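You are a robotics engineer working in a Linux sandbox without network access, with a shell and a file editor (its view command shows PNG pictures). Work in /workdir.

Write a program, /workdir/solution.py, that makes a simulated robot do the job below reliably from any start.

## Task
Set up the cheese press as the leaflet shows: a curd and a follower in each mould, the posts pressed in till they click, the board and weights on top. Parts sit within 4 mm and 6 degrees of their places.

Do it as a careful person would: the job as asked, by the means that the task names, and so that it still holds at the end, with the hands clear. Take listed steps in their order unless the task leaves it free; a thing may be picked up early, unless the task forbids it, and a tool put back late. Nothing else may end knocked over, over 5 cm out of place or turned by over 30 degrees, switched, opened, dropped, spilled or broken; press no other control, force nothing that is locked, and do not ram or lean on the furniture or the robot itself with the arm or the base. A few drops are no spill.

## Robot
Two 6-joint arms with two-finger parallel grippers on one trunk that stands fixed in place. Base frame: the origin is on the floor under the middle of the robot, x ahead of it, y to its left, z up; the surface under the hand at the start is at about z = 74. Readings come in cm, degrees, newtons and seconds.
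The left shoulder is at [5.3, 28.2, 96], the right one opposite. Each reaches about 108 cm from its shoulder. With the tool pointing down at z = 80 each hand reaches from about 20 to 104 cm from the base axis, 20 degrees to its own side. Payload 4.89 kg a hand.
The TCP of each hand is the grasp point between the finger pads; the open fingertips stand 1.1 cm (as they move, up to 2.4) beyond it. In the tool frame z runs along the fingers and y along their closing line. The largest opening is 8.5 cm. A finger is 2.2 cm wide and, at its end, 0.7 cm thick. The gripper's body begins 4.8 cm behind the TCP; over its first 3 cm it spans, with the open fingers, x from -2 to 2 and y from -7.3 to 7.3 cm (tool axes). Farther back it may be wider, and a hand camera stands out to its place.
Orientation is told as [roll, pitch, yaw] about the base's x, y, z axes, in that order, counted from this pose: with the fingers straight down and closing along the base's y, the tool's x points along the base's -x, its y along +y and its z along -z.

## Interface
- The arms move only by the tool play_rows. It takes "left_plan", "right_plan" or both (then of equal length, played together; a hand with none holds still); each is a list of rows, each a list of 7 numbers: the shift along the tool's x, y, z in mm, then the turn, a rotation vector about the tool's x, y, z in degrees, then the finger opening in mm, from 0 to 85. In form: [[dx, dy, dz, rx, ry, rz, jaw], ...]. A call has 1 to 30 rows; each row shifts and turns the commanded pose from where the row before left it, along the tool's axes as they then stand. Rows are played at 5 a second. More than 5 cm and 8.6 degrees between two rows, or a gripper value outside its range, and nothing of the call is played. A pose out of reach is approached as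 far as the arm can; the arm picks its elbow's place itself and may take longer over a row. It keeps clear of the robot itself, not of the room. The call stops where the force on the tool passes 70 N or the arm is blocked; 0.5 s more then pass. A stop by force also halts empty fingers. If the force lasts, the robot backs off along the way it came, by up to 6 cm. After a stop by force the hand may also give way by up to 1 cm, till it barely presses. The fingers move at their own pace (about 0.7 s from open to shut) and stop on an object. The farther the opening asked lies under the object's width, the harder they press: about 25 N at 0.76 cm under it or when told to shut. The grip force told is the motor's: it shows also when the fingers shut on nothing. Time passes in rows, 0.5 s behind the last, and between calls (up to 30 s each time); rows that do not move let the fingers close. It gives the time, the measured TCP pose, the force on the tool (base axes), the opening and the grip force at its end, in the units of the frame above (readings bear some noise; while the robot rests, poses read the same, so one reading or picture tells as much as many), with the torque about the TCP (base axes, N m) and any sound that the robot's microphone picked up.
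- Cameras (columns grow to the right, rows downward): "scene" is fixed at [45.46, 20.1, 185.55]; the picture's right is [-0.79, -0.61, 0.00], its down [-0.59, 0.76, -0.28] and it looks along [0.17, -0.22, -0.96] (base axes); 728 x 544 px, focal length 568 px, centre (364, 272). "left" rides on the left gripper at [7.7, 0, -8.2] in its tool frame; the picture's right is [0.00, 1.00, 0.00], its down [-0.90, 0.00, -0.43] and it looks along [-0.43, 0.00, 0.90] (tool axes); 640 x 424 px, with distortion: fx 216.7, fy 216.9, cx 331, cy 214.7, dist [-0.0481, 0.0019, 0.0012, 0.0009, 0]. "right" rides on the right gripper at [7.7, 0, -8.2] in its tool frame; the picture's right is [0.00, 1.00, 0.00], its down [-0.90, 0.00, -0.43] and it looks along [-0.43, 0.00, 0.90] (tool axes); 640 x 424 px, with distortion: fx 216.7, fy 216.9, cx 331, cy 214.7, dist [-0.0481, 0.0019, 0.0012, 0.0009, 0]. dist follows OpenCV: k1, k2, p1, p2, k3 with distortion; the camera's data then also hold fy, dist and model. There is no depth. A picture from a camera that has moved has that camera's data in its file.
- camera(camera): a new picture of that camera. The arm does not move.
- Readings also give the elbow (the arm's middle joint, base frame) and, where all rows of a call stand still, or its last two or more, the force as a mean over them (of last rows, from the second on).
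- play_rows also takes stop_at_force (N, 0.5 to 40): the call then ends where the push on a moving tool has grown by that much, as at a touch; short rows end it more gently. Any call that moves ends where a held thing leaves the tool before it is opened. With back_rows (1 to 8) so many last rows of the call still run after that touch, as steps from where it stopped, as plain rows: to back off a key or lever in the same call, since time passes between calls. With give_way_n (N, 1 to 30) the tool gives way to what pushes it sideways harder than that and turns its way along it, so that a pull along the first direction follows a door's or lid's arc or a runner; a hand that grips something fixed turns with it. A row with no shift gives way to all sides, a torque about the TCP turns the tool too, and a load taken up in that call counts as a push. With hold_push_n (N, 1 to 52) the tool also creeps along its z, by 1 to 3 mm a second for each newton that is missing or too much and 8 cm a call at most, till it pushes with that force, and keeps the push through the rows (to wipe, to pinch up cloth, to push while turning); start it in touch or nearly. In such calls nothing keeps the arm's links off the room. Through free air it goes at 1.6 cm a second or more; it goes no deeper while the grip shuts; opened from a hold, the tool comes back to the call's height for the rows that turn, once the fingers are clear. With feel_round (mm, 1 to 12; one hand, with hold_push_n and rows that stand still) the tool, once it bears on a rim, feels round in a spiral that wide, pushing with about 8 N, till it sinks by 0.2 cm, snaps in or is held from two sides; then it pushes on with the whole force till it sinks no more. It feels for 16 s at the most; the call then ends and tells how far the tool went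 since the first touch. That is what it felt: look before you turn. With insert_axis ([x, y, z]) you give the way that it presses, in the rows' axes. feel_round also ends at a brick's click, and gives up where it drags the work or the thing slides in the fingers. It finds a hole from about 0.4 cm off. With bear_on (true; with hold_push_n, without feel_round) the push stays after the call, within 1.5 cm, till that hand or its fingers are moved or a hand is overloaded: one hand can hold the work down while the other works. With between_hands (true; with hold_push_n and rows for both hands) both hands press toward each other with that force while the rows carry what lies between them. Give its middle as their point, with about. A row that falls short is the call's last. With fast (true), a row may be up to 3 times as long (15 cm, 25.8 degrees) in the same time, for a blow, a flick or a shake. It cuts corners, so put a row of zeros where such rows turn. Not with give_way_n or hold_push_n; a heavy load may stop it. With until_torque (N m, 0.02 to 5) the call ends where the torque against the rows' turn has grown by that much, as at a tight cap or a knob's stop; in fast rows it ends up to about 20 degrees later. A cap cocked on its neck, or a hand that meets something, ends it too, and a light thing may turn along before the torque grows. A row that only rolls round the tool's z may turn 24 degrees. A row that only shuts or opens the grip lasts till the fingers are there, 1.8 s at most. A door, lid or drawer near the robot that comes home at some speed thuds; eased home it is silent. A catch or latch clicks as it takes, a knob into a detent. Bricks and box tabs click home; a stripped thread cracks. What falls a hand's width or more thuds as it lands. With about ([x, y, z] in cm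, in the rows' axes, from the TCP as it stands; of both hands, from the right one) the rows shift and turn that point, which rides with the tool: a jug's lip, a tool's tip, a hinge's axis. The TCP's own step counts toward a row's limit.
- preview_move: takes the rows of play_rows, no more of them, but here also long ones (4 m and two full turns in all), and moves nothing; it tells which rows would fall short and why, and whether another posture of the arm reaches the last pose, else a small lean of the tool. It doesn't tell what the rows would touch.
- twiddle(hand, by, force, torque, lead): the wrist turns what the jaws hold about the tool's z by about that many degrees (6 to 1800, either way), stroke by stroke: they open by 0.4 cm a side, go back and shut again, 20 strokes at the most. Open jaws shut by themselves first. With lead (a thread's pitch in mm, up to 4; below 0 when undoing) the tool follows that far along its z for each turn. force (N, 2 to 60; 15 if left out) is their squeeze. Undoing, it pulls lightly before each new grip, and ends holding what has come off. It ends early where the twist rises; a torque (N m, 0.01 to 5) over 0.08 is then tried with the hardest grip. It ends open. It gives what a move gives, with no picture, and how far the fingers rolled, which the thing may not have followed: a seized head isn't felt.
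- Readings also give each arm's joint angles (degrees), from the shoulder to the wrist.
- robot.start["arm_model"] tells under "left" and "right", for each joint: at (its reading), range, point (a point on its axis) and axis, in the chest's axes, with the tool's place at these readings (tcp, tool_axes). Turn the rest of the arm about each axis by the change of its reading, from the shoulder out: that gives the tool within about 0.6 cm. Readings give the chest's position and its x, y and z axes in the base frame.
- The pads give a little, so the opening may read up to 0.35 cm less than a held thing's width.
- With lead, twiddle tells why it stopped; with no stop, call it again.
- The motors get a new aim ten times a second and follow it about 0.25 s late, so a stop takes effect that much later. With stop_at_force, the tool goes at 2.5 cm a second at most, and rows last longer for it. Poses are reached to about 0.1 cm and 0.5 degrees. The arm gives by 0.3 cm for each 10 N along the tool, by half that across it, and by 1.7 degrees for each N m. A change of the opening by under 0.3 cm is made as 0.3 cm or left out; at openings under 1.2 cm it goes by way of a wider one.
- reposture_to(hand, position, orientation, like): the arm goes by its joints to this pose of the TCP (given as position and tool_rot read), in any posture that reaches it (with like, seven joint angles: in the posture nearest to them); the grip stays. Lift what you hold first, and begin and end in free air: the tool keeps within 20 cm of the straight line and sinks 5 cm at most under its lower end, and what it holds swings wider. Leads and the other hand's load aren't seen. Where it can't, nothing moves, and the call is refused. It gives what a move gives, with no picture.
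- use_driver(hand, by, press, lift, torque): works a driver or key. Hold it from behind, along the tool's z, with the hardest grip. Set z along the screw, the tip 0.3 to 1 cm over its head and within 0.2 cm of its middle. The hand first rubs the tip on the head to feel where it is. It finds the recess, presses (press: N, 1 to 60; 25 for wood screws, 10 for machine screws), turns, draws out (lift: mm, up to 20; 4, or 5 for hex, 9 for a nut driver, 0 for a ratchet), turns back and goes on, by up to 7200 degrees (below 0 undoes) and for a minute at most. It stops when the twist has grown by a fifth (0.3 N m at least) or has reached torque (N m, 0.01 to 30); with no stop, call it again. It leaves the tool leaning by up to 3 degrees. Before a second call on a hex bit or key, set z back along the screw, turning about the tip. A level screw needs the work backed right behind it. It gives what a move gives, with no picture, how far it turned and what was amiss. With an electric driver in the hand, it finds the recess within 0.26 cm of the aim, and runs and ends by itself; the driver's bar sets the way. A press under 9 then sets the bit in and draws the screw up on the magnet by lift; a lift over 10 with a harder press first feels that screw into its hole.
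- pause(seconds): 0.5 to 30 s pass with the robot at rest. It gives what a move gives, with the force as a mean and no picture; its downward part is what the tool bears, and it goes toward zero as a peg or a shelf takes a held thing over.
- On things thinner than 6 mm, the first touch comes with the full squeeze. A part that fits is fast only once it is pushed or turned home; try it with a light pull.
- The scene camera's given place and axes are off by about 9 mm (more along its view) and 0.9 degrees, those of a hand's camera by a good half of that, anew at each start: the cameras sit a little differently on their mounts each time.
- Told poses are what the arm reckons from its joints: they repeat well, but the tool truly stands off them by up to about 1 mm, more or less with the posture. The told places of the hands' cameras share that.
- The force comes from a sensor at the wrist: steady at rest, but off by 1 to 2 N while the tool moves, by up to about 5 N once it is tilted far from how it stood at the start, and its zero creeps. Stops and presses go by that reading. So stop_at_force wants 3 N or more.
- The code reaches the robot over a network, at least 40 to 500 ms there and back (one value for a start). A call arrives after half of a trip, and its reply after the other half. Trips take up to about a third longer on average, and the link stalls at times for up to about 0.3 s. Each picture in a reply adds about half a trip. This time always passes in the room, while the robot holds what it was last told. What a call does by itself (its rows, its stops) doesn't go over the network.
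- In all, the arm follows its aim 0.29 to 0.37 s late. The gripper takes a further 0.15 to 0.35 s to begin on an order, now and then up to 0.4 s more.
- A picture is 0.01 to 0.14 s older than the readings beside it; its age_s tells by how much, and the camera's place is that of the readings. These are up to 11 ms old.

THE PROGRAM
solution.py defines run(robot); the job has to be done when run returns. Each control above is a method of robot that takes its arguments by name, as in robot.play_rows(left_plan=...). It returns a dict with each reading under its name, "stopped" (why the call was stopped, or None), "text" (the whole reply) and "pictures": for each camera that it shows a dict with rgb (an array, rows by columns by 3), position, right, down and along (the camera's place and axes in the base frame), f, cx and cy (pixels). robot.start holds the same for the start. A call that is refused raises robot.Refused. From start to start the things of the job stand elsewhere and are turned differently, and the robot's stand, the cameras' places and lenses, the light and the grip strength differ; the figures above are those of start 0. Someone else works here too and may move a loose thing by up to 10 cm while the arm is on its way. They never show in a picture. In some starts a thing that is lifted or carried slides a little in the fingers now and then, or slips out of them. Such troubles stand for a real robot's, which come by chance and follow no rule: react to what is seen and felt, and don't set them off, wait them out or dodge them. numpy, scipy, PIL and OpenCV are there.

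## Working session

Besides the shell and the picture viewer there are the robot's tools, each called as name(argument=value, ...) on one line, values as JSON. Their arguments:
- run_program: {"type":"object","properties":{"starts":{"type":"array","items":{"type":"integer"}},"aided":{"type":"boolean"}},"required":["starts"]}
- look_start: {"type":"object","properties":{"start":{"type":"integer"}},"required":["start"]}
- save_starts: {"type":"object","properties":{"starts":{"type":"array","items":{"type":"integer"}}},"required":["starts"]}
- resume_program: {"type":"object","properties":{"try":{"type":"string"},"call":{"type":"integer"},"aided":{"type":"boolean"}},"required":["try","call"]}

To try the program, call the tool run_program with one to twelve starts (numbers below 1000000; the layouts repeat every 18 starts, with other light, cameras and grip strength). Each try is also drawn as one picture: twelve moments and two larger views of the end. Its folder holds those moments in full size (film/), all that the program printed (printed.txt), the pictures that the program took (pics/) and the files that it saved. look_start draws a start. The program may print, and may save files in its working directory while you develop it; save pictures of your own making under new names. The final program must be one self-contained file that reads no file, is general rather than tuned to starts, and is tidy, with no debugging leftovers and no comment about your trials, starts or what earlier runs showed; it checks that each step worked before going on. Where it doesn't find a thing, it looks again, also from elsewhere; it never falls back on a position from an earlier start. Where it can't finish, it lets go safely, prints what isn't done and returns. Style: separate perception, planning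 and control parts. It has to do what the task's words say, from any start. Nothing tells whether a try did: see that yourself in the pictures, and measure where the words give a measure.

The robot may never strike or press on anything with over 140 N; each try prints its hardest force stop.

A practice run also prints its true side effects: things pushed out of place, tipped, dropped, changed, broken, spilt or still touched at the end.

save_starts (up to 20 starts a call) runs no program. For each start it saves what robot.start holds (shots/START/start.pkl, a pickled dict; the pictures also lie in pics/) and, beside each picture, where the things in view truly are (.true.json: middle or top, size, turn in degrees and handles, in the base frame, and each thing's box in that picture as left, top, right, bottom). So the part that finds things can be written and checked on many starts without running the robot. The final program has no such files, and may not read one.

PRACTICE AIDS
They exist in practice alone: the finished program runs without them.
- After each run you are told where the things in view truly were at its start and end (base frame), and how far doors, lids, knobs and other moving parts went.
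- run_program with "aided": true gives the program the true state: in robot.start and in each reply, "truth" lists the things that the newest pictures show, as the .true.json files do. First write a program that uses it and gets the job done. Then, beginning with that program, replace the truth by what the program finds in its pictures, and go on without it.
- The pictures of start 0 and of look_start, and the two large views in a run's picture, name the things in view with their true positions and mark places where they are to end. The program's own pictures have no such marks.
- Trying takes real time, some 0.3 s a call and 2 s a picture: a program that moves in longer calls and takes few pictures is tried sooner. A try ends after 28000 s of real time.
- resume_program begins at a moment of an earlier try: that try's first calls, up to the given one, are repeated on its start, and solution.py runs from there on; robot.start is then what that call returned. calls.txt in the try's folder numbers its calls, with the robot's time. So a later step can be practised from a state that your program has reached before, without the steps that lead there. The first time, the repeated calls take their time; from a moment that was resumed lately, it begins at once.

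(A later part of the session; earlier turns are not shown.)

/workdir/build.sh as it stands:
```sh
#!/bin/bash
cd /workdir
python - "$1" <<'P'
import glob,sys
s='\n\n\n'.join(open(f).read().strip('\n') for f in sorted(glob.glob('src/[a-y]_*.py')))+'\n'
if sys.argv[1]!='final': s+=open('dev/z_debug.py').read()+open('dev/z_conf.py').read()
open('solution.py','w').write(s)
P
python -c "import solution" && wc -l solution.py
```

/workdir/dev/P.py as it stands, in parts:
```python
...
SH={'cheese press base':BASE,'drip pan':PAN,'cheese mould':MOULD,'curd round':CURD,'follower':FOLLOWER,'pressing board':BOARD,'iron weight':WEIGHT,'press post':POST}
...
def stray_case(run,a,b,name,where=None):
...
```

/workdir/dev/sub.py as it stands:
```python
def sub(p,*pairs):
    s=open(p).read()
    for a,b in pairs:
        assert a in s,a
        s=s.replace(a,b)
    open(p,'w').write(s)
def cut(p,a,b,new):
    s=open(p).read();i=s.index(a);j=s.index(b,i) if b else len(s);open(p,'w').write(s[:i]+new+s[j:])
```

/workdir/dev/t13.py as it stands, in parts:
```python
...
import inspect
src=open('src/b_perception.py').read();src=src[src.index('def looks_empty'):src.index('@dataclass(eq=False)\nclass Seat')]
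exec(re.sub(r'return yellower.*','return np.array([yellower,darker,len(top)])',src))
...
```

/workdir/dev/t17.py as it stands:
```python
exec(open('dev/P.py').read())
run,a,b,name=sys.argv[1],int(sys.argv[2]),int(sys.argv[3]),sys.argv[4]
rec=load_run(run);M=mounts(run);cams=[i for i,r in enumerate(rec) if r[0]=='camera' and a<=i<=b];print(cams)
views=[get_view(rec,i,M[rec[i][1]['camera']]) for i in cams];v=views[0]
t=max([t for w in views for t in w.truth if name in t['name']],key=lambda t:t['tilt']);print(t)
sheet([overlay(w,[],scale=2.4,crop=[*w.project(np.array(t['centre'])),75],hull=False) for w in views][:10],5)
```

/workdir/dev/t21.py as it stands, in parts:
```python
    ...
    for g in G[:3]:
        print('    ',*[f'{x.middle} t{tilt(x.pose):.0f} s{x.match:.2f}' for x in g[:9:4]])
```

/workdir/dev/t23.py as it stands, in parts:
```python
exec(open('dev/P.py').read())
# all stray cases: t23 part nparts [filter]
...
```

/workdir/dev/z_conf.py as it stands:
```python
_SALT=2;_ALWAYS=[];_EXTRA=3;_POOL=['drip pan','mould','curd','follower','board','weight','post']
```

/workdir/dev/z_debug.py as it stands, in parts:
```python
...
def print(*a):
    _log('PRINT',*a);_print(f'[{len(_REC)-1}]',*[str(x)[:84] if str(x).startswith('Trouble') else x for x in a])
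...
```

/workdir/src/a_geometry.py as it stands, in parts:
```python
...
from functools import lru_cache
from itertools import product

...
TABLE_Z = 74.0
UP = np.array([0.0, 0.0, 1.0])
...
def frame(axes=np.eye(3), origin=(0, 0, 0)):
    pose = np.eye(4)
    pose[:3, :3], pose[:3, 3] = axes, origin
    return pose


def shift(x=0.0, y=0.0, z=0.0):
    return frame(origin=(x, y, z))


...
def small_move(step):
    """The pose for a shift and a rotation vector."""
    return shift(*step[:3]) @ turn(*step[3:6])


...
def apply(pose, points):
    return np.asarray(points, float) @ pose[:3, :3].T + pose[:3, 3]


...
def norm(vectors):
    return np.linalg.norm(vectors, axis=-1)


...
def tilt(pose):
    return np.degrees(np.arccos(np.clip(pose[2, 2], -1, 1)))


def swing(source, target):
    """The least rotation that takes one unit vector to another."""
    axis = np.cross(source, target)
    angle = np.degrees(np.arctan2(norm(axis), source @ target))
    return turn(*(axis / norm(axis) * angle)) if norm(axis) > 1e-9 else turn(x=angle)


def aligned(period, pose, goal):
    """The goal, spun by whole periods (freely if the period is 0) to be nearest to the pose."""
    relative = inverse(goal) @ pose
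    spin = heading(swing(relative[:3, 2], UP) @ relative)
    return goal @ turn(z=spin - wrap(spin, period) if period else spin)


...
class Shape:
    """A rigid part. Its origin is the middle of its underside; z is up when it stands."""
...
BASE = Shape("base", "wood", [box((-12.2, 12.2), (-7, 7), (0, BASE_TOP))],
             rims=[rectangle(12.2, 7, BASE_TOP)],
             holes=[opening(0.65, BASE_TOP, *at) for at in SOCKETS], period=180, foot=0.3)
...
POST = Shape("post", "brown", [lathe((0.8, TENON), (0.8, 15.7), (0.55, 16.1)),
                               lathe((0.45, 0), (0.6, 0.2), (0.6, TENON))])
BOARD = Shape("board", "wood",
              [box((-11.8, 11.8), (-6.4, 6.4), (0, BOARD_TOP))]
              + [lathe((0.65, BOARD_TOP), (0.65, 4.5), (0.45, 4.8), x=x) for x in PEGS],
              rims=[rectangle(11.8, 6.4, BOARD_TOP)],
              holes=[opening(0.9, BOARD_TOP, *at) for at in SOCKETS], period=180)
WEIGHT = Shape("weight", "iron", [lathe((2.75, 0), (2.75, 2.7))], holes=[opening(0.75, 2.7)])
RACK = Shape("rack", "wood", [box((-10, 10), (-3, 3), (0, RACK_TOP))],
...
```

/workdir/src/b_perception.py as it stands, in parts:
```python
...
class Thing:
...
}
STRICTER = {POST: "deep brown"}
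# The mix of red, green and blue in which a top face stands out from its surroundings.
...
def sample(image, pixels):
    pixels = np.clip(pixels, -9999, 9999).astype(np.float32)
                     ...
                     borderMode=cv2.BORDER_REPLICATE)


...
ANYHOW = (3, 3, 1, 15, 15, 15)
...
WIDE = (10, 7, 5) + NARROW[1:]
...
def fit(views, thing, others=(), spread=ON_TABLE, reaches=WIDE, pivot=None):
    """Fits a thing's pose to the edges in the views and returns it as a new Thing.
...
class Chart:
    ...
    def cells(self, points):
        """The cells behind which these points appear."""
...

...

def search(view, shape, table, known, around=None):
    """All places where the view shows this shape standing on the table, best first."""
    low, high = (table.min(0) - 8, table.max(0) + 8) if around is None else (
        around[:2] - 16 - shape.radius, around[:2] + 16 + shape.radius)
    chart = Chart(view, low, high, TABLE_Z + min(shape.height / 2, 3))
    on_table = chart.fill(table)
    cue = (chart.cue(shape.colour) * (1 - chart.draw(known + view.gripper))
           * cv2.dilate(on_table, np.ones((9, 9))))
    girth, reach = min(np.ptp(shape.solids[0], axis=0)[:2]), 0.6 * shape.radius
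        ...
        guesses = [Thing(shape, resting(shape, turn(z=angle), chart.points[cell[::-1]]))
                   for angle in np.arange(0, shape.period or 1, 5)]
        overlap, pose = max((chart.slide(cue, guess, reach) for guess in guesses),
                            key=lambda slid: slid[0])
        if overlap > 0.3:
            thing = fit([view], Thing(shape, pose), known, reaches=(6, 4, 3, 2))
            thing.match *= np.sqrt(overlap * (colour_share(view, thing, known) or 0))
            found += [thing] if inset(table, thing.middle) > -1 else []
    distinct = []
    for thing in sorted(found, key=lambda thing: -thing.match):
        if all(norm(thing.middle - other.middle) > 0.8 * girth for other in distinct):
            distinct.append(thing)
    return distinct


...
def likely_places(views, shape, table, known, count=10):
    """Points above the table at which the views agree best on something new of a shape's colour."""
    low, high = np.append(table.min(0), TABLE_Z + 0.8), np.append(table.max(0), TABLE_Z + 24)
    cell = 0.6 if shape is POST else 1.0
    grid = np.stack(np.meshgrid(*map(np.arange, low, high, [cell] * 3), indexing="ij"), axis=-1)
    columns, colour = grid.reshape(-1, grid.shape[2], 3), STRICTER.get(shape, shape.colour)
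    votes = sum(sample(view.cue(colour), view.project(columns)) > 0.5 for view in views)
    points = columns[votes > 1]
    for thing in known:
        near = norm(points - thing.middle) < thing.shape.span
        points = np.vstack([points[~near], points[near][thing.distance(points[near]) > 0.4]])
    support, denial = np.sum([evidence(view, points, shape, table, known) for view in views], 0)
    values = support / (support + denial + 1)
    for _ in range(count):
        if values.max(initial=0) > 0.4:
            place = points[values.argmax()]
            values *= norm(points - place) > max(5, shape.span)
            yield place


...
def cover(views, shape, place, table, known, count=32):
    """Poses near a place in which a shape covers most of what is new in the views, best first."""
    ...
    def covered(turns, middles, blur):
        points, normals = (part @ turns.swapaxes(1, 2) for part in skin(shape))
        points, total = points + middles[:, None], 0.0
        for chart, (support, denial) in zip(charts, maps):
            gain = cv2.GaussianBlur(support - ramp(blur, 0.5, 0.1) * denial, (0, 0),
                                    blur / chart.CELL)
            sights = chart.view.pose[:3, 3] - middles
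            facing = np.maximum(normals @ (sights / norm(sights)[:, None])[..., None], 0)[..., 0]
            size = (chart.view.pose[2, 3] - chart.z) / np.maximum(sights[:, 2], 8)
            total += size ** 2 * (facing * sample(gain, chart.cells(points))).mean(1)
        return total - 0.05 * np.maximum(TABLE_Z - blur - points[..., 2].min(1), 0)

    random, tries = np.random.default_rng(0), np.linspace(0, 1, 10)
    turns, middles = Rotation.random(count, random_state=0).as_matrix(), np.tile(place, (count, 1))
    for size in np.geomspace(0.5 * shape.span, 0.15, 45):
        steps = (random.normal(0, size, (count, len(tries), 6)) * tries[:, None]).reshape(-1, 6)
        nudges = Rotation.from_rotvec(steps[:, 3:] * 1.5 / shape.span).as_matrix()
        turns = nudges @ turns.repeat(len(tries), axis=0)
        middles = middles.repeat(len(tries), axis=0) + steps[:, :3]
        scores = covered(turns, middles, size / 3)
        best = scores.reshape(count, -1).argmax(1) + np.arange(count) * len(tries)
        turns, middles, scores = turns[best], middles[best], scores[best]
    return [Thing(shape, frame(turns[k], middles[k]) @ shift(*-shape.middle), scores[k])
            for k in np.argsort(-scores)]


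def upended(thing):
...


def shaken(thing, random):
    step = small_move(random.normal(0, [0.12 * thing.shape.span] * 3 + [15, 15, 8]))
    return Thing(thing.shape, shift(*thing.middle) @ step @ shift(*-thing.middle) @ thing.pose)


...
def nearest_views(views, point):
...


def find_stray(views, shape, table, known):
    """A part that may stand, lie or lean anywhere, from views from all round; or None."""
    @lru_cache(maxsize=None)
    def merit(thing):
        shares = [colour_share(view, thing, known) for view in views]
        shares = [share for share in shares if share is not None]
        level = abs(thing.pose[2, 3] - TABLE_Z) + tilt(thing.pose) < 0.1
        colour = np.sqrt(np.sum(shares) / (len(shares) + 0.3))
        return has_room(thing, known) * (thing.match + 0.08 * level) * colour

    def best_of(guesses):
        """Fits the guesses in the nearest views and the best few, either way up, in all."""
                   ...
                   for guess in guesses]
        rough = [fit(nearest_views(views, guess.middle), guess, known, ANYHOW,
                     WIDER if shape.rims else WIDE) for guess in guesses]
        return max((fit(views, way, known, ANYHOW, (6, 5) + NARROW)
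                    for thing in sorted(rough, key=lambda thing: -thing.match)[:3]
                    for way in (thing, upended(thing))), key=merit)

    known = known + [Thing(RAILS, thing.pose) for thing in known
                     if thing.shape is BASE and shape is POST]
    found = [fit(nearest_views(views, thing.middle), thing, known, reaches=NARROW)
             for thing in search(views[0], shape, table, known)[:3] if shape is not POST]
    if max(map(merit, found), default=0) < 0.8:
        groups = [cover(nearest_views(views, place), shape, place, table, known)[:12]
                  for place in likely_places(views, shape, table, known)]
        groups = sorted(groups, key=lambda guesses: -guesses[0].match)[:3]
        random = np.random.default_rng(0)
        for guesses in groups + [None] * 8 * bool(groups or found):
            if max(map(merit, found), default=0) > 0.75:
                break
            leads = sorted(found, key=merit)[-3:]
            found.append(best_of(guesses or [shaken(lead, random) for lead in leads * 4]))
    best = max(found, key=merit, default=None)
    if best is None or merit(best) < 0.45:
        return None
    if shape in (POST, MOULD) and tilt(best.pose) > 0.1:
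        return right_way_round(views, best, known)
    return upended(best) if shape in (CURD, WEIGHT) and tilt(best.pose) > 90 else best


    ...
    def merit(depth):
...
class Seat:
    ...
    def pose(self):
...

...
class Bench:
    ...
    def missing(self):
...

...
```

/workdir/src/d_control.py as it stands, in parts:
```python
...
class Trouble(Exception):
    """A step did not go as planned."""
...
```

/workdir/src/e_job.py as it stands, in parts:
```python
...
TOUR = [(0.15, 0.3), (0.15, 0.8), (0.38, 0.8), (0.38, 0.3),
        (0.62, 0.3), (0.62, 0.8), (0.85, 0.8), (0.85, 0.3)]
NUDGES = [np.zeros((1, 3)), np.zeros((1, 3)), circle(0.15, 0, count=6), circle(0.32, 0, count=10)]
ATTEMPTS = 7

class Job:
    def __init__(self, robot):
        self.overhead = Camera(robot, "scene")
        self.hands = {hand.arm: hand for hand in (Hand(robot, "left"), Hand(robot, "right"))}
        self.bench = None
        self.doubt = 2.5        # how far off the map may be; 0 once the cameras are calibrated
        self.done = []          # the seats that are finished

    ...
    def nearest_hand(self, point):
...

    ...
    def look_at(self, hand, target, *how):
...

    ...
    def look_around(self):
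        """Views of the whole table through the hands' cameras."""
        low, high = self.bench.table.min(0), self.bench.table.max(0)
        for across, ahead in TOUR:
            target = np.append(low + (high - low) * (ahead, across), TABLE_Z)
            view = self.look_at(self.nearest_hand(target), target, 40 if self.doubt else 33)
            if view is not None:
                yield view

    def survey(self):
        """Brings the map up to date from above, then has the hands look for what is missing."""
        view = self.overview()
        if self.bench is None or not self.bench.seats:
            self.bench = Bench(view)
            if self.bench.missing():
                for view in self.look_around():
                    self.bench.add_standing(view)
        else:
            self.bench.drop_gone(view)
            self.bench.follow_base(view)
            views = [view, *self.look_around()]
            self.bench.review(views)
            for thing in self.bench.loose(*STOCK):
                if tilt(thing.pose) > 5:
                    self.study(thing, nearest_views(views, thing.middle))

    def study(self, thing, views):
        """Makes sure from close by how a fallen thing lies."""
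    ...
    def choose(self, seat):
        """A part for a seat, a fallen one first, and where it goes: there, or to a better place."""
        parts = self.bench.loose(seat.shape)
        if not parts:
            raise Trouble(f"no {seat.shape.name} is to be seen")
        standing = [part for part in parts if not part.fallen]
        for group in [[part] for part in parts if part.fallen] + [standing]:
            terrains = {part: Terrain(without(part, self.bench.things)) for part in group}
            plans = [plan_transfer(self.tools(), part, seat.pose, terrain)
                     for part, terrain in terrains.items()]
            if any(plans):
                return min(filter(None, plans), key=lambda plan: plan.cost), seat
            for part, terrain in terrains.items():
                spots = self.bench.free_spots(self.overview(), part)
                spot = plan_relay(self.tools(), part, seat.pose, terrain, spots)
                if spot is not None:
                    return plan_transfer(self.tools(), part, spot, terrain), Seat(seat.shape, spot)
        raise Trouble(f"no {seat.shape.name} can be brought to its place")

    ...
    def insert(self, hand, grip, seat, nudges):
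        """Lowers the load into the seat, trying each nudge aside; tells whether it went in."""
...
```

```bash
cd /workdir && python - <<'P'
import sys; sys.path.insert(0,'dev')
from sub import *
sub('src/a_geometry.py',
('''WEIGHT = Shape(''','''PEG_ROW = Shape("pegs", "brown", BOARD.solids[1:], period=180)
WEIGHT = Shape('''))
sub('src/b_perception.py',
('''            size = (chart.view.pose[2, 3] - chart.z) / np.maximum(sights[:, 2], 8)
            total += size ** 2 * (facing * sample(gain, chart.cells(points))).mean(1)
''','''            total += (facing * sample(gain, chart.cells(points))).mean(1)
'''),
('STRICTER = {POST: "deep brown"}','STRICTER = {POST: "deep brown", PEG_ROW: "deep brown"}'),
('cell = 0.6 if shape is POST else 1.0','cell = 0.6 if shape in (POST, PEG_ROW) else 1.0'),
('''def find_stray(''','''def guess_poses(views, shape, table, known):
    """Groups of guesses at a stray part's pose, one group for each of the likeliest places."""
    if shape is BOARD:
        for guesses in islice(guess_poses(views, PEG_ROW, table, known), 2):
            yield [Thing(BOARD, way.pose) for pegs in guesses for way in (pegs, upended(pegs))
                   if tilt(way.pose) < 90]
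    groups = [cover(nearest_views(views, place), shape, place, table, known)[:12]
              for place in likely_places(views, shape, table, known)]
    places = []
    for guesses in sorted(groups, key=lambda guesses: -guesses[0].match):
        if len(places) < 4 and all(norm(guesses[0].middle - place) > 2.5 for place in places):
            places.append(guesses[0].middle)
            yield guesses


def find_stray('''),
('''                     if thing.shape is BASE and shape is POST]''','''                     if thing.shape is BASE and shape in (POST, BOARD)]'''))
cut('src/b_perception.py','''        groups = [cover(nearest_views(views, place), shape, place, table, known)[:12]
                  for place in''','''    best = max(found, key=merit, default=None)''','''        random = np.random.default_rng(0)
        for guesses in chain(guess_poses(views, shape, table, known), [[]] * 8):
            leads = sorted(found, key=merit)[-3:]
            if guesses or leads:
                found.append(best_of(guesses or [shaken(lead, random) for lead in leads * 4]))
                if merit(found[-1]) > 0.75:
                    break
''')
sub('src/a_geometry.py',('from itertools import product','from itertools import chain, islice, product'))
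P
export OMP_NUM_THREADS=1 OPENBLAS_NUM_THREADS=1; (python dev/t23.py 0 2 > /tmp/a.txt 2>&1 & python dev/t23.py 1 2 > /tmp/b.txt 2>&1; wait); cat /tmp/a.txt /tmp/b.txt | wc -l;  cat /tmp/a.txt /tmp/b.txt | sort | grep -v " [0-5]s $"
```

```text
50
009_start14:420:439:post [77.5, -0.1, 75.6] 96 err 0.1 t96 m0.95 15s 
009_start1:178:197:follower [85.8, -20.5, 76.0] 106 None 15s BAD
009_start1:501:520:post [90.3, 37.6, 76.5] 104 err 0.1 t103 m0.91 30s 
010_start9:217:236:post [75.8, 30.7, 83.1] 0 err 0.1 t0 m0.94 16s 
010_start9:326:344:post [84.3, 8.5, 74.8] 90 err 0.1 t90 m0.92 32s 
010_start9:441:460:board [64.8, 15.0, 78.9] 25 err 0.1 t25 m0.93 15s 
010_start9:573:590:board [64.8, 15.0, 78.9] 25 err 0.1 t25 m0.92 16s 
011_start1:229:248:follower [56.6, -34.7, 76.9] 0 err 0.8 t17 m0.95 3s BAD
011_start1:308:327:post [81.9, 21.9, 74.8] 90 err 0.1 t90 m0.95 16s 
011_start1:417:435:post [77.9, -15.4, 83.6] 0 err 0.1 t0 m0.92 15s 
012_start1:287:306:board [76.5, 12.0, 85.8] 67 err 0.1 t67 m0.93 16s 
012_start2:345:364:post [65.9, 7.2, 77.6] 88 err 0.1 t88 m0.74 34s 
012_start3:380:399:post [76.4, 24.0, 83.1] 0 err 0.1 t0 m0.99 17s 
013_start10:254:273:post [70.7, 18.8, 74.8] 90 err 0.1 t90 m0.96 15s 
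013_start10:44:62:drip pan [83.6, -6.6, 78.6] 0 err 0.1 t0 m0.97 15s 
013_start11:353:372:board [75.1, -10.6, 93.1] 16 err 0.1 t16 m0.93 22s 
013_start12:336:355:board [73.8, 23.1, 78.0] 8 err 0.1 t8 m0.95 19s 
013_start12:396:414:weight [73.2, 10.9, 89.8] 7 None 27s BAD
013_start12:628:646:weight [78.1, 13.8, 76.8] 90 err 0.1 t89 m0.00 11s 
013_start5:272:291:post [81.1, 33.9, 83.1] 0 err 0.2 t0 m0.88 15s 
013_start5:358:376:board [69.2, 24.7, 79.2] 14 err 0.0 t14 m0.93 14s 
013_start7:186:204:curd [44.8, -8.2, 76.5] 90 err 0.2 t90 m0.97 10s 
013_start7:72:90:drip pan [65.1, -1.4, 78.6] 0 err 0.1 t0 m0.99 11s 
013_start8:134:152:mould [72.1, -30.9, 77.0] 90 err 0.0 t90 m0.95 11s 
013_start8:394:413:post [75.8, 25.2, 77.4] 90 err 0.1 t90 m0.89 31s 
013_start8:65:83:mould [69.0, -30.5, 77.0] 90 err 0.1 t90 m0.85 12s 
013_start8:93:111:mould [71.7, -30.2, 77.0] 90 err 0.1 t89 m0.87 13s 
```

```bash
cd /workdir && cat > dev/t24.py <<'P'
exec(open('dev/P.py').read())
for c in sys.argv[1:]:
    run,a,b,name,*w=c.split(':');views,table,known,t=stray_case(run,int(a),int(b),name,list(map(float,w)) or None);sh=SH[t['name']];print(c,t['centre'],t['tilt'],[(x['centre'],x['tilt']) for v in views[::4] for x in v.truth if x['name']==t['name'] and norm(np.subtract(x['centre'],t['centre']))<3])
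    print(*likely_places(views,sh,table,known))
    for g in guess_poses(views,sh,table,known):
        print('    ',*[f'{x.middle} t{tilt(x.pose):.0f} s{x.match:.2f}' for x in g[:9:4]])
        if norm(g[0].middle-t['centre'])<5:
            print('        ',*[f'{norm(y.middle-t["centre"]):.1f}/{tilt(y.pose):.0f}>{norm(x.middle-t["centre"]):.1f}/{tilt(x.pose):.0f} m{x.match:.2f}' for y in g for x in [fit(nearest_views(views,y.middle),y,known,ANYHOW,WIDE)]])
P
python dev/t24.py 009_start1:178:197:follower 011_start1:229:248:follower:56.6:-34.7 013_start12:396:414:weight
```

```text
009_start1:178:197:follower [85.8, -20.5, 76.0] 106 [([85.8, -20.5, 76.0], 106), ([85.8, -20.5, 76.0], 106), ([85.8, -20.5, 76.0], 106)]
[ 82.8 -20.6  74.8] [ 87.8 -20.6  75.8] [ 80.8 -18.6  93.8] [ 83.8 -20.6  79.8] [ 81.8 -18.6  84.8]
     [ 84.51 -20.01  76.49] t26 s1.01 [ 84.54 -20.1   76.48] t25 s1.01 [ 84.8  -20.65  76.54] t14 s0.98
         1.5/26>1.6/26 m0.20 1.7/24>2.1/22 m0.25 1.3/27>1.3/28 m0.19 1.5/26>1.8/26 m0.21 1.4/25>1.5/26 m0.23 1.5/25>1.8/25 m0.19 1.1/25>1.1/25 m0.23 1.2/22>1.3/23 m0.25 1.1/14>1.6/13 m0.22 1.1/24>1.1/26 m0.23 1.2/23>1.4/24 m0.26 1.4/25>1.5/25 m0.23
011_start1:229:248:follower:56.6:-34.7 [56.6, -34.7, 76.9] 0 [([56.6, -34.7, 76.9], 0), ([56.6, -34.7, 76.9], 0), ([56.6, -34.7, 76.9], 0)]
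[ 56.8 -36.9  74.8] [ 57.8 -34.9  79.8] [ 53.8 -34.9  83.8]
     [ 56.73 -34.8   76.98] t3 s0.43 [ 56.86 -34.5   77.1 ] t7 s0.41 [ 56.82 -34.75  76.89] t2 s0.40
         0.2/3>0.6/3 m0.85 0.2/4>0.7/13 m0.94 0.2/3>0.3/0 m0.80 0.3/6>0.7/12 m0.93 0.4/7>0.8/15 m0.94 0.3/7>0.8/15 m0.93 0.4/7>0.8/15 m0.95 0.2/4>0.6/3 m0.83 0.2/2>0.3/3 m0.79 0.1/3>0.7/12 m0.92 0.6/11>0.8/17 m0.95 0.2/4>0.6/4 m0.86
013_start12:396:414:weight [73.2, 10.9, 89.8] 7 [([73.2, 10.9, 89.8], 7), ([73.2, 10.9, 89.8], 7), ([73.2, 10.9, 89.8], 7)]
[72.8  9.5 89.8] [73.8 -2.5 80.8] [80.8  0.5 79.8] [74.8 10.5 81.8] [81.8  7.5 79.8] [70.8 11.5 94.8] [76.8 11.5 86.8] [74.8  2.5 80.8] [68.8  1.5 80.8] [71.8 -1.5 86.8]
     [73.65 10.62 88.98] t66 s0.83 [73.7  10.67 89.02] t66 s0.81 [73.83 10.77 88.91] t54 s0.79
         1.0/66>0.8/66 m0.39 0.9/64>0.8/66 m0.40 0.9/76>0.8/72 m0.26 1.0/76>0.8/71 m0.31 1.0/66>0.8/66 m0.38 0.9/66>0.8/66 m0.39 0.9/78>0.8/72 m0.25 1.0/64>0.8/66 m0.40 1.1/54>0.9/54 m0.25 0.7/81>0.5/77 m0.25 0.9/77>0.8/72 m0.27 1.0/54>0.9/52 m0.21
     [71.16 -0.1  77.9 ] t145 s0.49 [73.38  4.58 75.16] t180 s0.34 [73.27  4.68 75.36] t178 s0.32
     [74.74  6.63 75.19] t179 s0.37 [74.64  5.89 75.06] t0 s0.37 [77.64  4.89 75.74] t9 s0.29
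     [74.58  1.54 78.29] t62 s0.26 [74.6   1.35 78.63] t63 s0.23 [74.61  0.28 78.96] t71 s0.22
```

```bash
cd /workdir && python - <<'P'
import sys; sys.path.insert(0,'dev')
from sub import *
sub('src/b_perception.py',
('''        nudges = Rotation.from_rotvec(steps[:, 3:] * 1.5 / shape.span).as_matrix()
''','''        nudges = Rotation.from_rotvec(steps[:, 3:] * freedom / shape.span).as_matrix()
'''),
('''    for size in np.geomspace(0.5 * shape.span, 0.15, 45):
''','''    freedom = np.linspace(0.1, 2, count * len(tries))[:, None]
    for size in np.geomspace(0.5 * shape.span, 0.15, 45):
'''),
('''    return [Thing(shape, frame(turns[k], middles[k]) @ shift(*-shape.middle), scores[k])
            for k in np.argsort(-scores)]
''','''    return distinct([Thing(shape, frame(*pose) @ shift(*-shape.middle), score)
                     for *pose, score in zip(turns, middles, scores)], 0.25 * shape.span)
'''),
('''def search(view''','''def distinct(things, least, points=None):
    """The things, best first, without those that lie within a distance of a better one."""
    kept = []
    for thing in sorted(things, key=lambda thing: -thing.match):
        marks = thing.shape.corners if points is None else points
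        poses = [aligned(thing.shape.period, thing.pose, other.pose) for other in kept]
        if all(norm(apply(pose, marks) - apply(thing.pose, marks)).max() > least for pose in poses):
            kept.append(thing)
    return kept


def search(view'''),
('''    distinct = []
    for thing in sorted(found, key=lambda thing: -thing.match):
        if all(norm(thing.middle - other.middle) > 0.8 * girth for other in distinct):
            distinct.append(thing)
    return distinct
''','''    return distinct(found, 0.8 * girth, shape.middle)
'''),
('''    places = []
    for guesses in sorted(groups, key=lambda guesses: -guesses[0].match):
        if len(places) < 4 and all(norm(guesses[0].middle - place) > 2.5 for place in places):
            places.append(guesses[0].middle)
            yield guesses
''','''    by_best = {guesses[0]: guesses for guesses in groups}
    yield from (by_best[best] for best in distinct(by_best, 2.5, shape.middle)[:4])
'''),
('''    step = small_move(random.normal(0, [0.12 * thing.shape.span] * 3 + [15, 15, 8]))
''','''    span = thing.shape.span
    step = small_move(random.normal(0, [0.12 * span] * 3 + [170 / span] * 3))
'''))
P
export OMP_NUM_THREADS=1 OPENBLAS_NUM_THREADS=1; (python dev/t23.py 0 2 > /tmp/a.txt 2>&1 & python dev/t23.py 1 2 > /tmp/b.txt 2>&1; wait); cat /tmp/a.txt /tmp/b.txt | wc -l;  cat /tmp/a.txt /tmp/b.txt | sort | grep -v " 1\?[0-9]s $"
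```

```text
50
009_start14:420:439:post [77.5, -0.1, 75.6] 96 err 0.1 t96 m0.95 29s 
009_start1:501:520:post [90.3, 37.6, 76.5] 104 err 0.1 t103 m0.91 33s 
010_start9:326:344:post [84.3, 8.5, 74.8] 90 err 0.1 t90 m0.91 33s 
011_start1:229:248:follower [56.6, -34.7, 76.9] 0 err 0.8 t17 m0.94 3s BAD
012_start2:345:364:post [65.9, 7.2, 77.6] 88 err 0.2 t87 m0.75 31s 
013_start11:353:372:board [75.1, -10.6, 93.1] 16 err 0.1 t16 m0.93 23s 
013_start12:396:414:weight [73.2, 10.9, 89.8] 7 None 25s BAD
013_start8:394:413:post [75.8, 25.2, 77.4] 90 err 0.2 t91 m0.89 32s 
```

```bash
cd /workdir && python dev/t24.py 013_start12:396:414:weight | head -4; python dev/t17.py 013_start12 396 414 weight
```

```text
013_start12:396:414:weight [73.2, 10.9, 89.8] 7 [([73.2, 10.9, 89.8], 7), ([73.2, 10.9, 89.8], 7), ([73.2, 10.9, 89.8], 7)]
[72.8  9.5 89.8] [73.8 -2.5 80.8] [80.8  0.5 79.8] [74.8 10.5 81.8] [81.8  7.5 79.8] [70.8 11.5 94.8] [76.8 11.5 86.8] [74.8  2.5 80.8] [68.8  1.5 80.8] [71.8 -1.5 86.8]
     [73.67 10.63 88.98] t67 s0.83 [73.78 10.71 89.  ] t55 s0.79 [73.67 10.73 88.74] t73 s0.76
         1.0/67>0.8/66 m0.40 1.0/77>0.8/72 m0.26 0.8/97>0.6/106 m0.27 0.8/88>0.6/93 m0.29 1.0/55>0.8/55 m0.26 1.2/44>1.0/50 m0.24 0.9/113>0.7/114 m0.43 1.7/49>1.8/52 m0.25 1.2/73>0.8/74 m0.20 1.1/125>0.7/124 m0.36 1.1/64>0.7/66 m0.31 0.9/92>0.8/82 m0.26
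[396, 398, 400, 402, 404, 408, 410, 412, 414]
{'name': 'iron weight', 'centre': [73.2, 10.9, 89.8], 'size': [5.5, 5.5, 2.7], 'yaw': -9.0, 'tilt': 7, 'foot_top_z': [88.1, 91.5]}
```

View /workdir/pics/a.png

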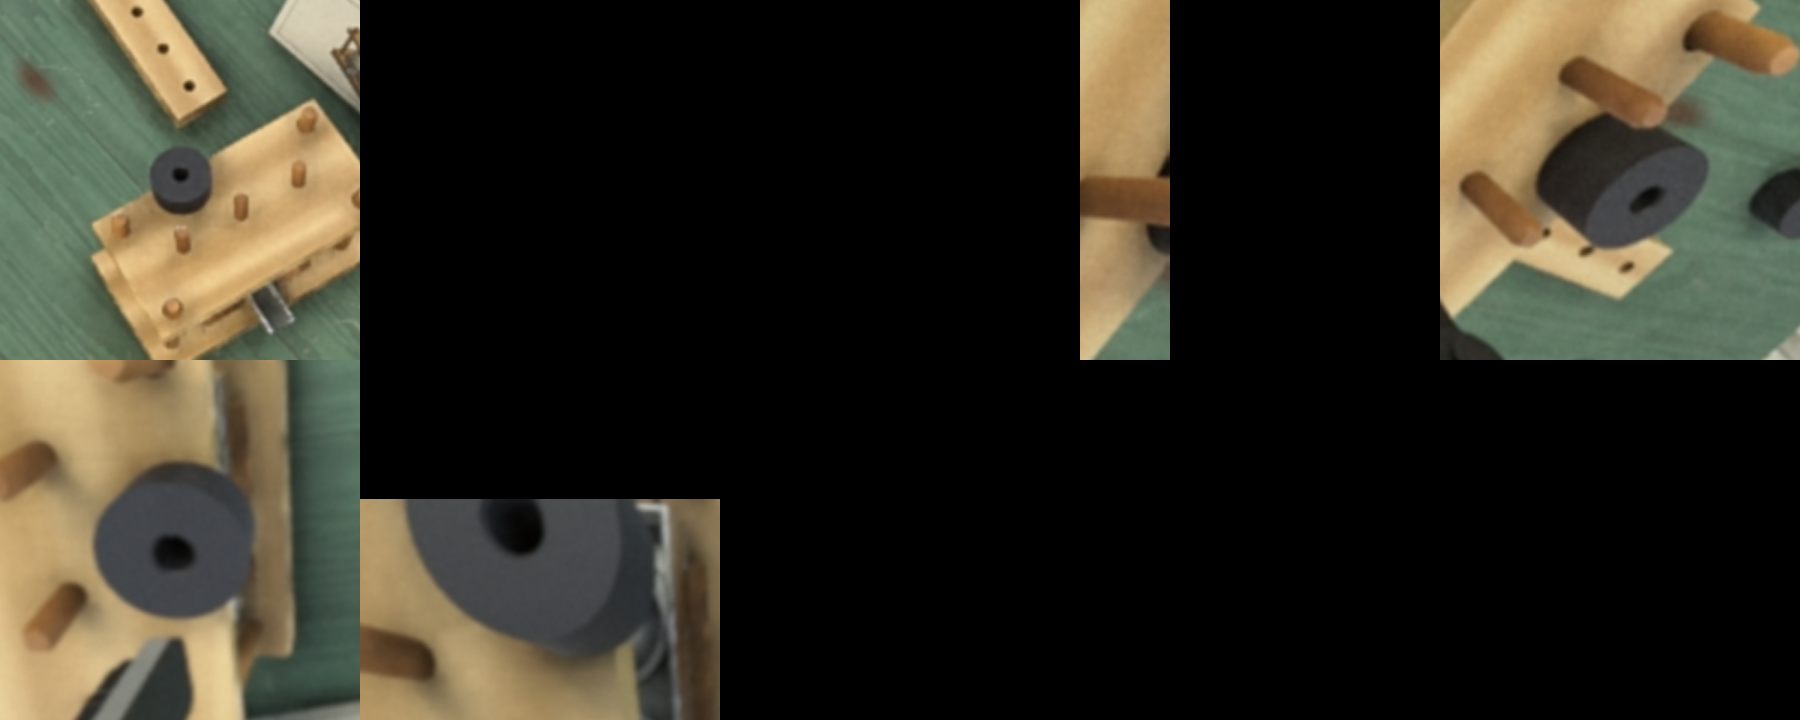

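```bash
cd /workdir && python - <<'P'
import sys; sys.path.insert(0,'dev')
from sub import *
cut('src/b_perception.py','''    groups = [cover(nearest_views(views, place), shape, place, table, known)[:12]''','def find_stray(','''    groups = {}
    for place in likely_places(views, shape, table, known):
        best, *others = cover(nearest_views(views, place), shape, place, table, known)[:12]
        upright = swing(best.pose[:3, 2], UP) @ frame(best.pose[:3, :3]) @ shift(*-shape.middle)
        groups[best] = [best, *others, *(Thing(shape, shift(*middle) @ upright)
                                         for middle in np.linspace(place, best.middle, 3))]
    yield from (groups[best] for best in distinct(groups, 2.5, shape.middle)[:4])


''')
sub('src/e_job.py',
('''        low, high = self.bench.table.min(0), self.bench.table.max(0)
        for across, ahead in TOUR:
            target = np.append(low + (high - low) * (ahead, across), TABLE_Z)
            view = self.look_at(self.nearest_hand(target), target, 40 if self.doubt else 33)
''','''        low, high = self.bench.table.min(0), self.bench.table.max(0)
        aside, height = TOUR_CHANGES[self.vain_tours % len(TOUR_CHANGES)]
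        if self.doubt or BOARD in self.bench.missing():     # it may be lying on top of the posts
            height += 7
        for across, ahead in TOUR:
            target = np.append(low + (high - low) * (ahead, across + aside), TABLE_Z)
            view = self.look_at(self.nearest_hand(target), target, height)
'''),
('''        """Views of the whole table through the hands' cameras."""''','''        """Views of the whole table through the hands' cameras, from elsewhere after a vain tour."""'''),
('''NUDGES =''','''TOUR_CHANGES = [(0.0, 34), (0.09, 42), (-0.09, 37)]
NUDGES ='''),
('''        self.done = []  ''','''        self.vain_tours = 0     # how many surveys in a row have left something missing
        self.done = []  '''),
('''                if tilt(thing.pose) > 5:
                    self.study(thing, nearest_views(views, thing.middle))
''','''                if thing.fallen:
                    self.study(thing, nearest_views(views, thing.middle))
        self.vain_tours = self.vain_tours + 1 if self.bench.missing() else 0
'''),
('''        if not parts:
            raise Trouble(f"no {seat.shape.name} is to be seen")''','''        if not parts or (seat.shape in self.bench.missing() and self.vain_tours < 3):
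            raise Trouble(f"a {seat.shape.name} is nowhere to be seen")'''))
P
./build.sh; export OMP_NUM_THREADS=1 OPENBLAS_NUM_THREADS=1; (python dev/t23.py 0 2 'weight|follower|mould|curd|pan' > /tmp/a.txt 2>&1 & python dev/t23.py 1 2 'weight|follower|mould|curd|pan' > /tmp/b.txt 2>&1; wait); cat /tmp/a.txt /tmp/b.txt | wc -l;  cat /tmp/a.txt /tmp/b.txt | sort | grep -v " 1\?[0-9]s $"; ./lq 013_start10 274 283 best_of | cut -c1-140
```

```text
2083 solution.py
28
011_start1:229:248:follower [56.6, -34.7, 76.9] 0 err 0.8 t14 m0.95 4s BAD
[279] right_way_round < study post m0.98 at [70.73 18.8 74.85] t90.0 ERR [0.03 -0. 0.05] tilt 90
[279] choose left cost 4.1 lean 37 53 yaw 124 -0 grip 1.6
[280] l pick/travel/open_to 2 [73.77,13.77,83.92] [0.0,0.0,-58.3] F [-0.1,0.1,0.3] w 3.38 0.1 
[281] l pick/travel 28 [66.86,24.65,83.97] [0.2,37.4,123.9] F [2.1,-1.0,1.5] w 3.38 0.0 
[282] observe post m0.98 at [70.7 18.77 74.85] t90.0 ERR [-0. -0.03 0.05] tilt 90
[282] PRINT Trouble: a board has left its place.
[283] l rise/move_to 6 [66.87,24.63,89.05] [0.1,37.4,123.9] F [1.5,-0.9,1.4] w 3.38 0.0 
```

```bash
cd /workdir && sed -i 's/^ATTEMPTS = 7/ATTEMPTS = 9/' src/e_job.py && ./build.sh
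```

```text
2083 solution.py
```

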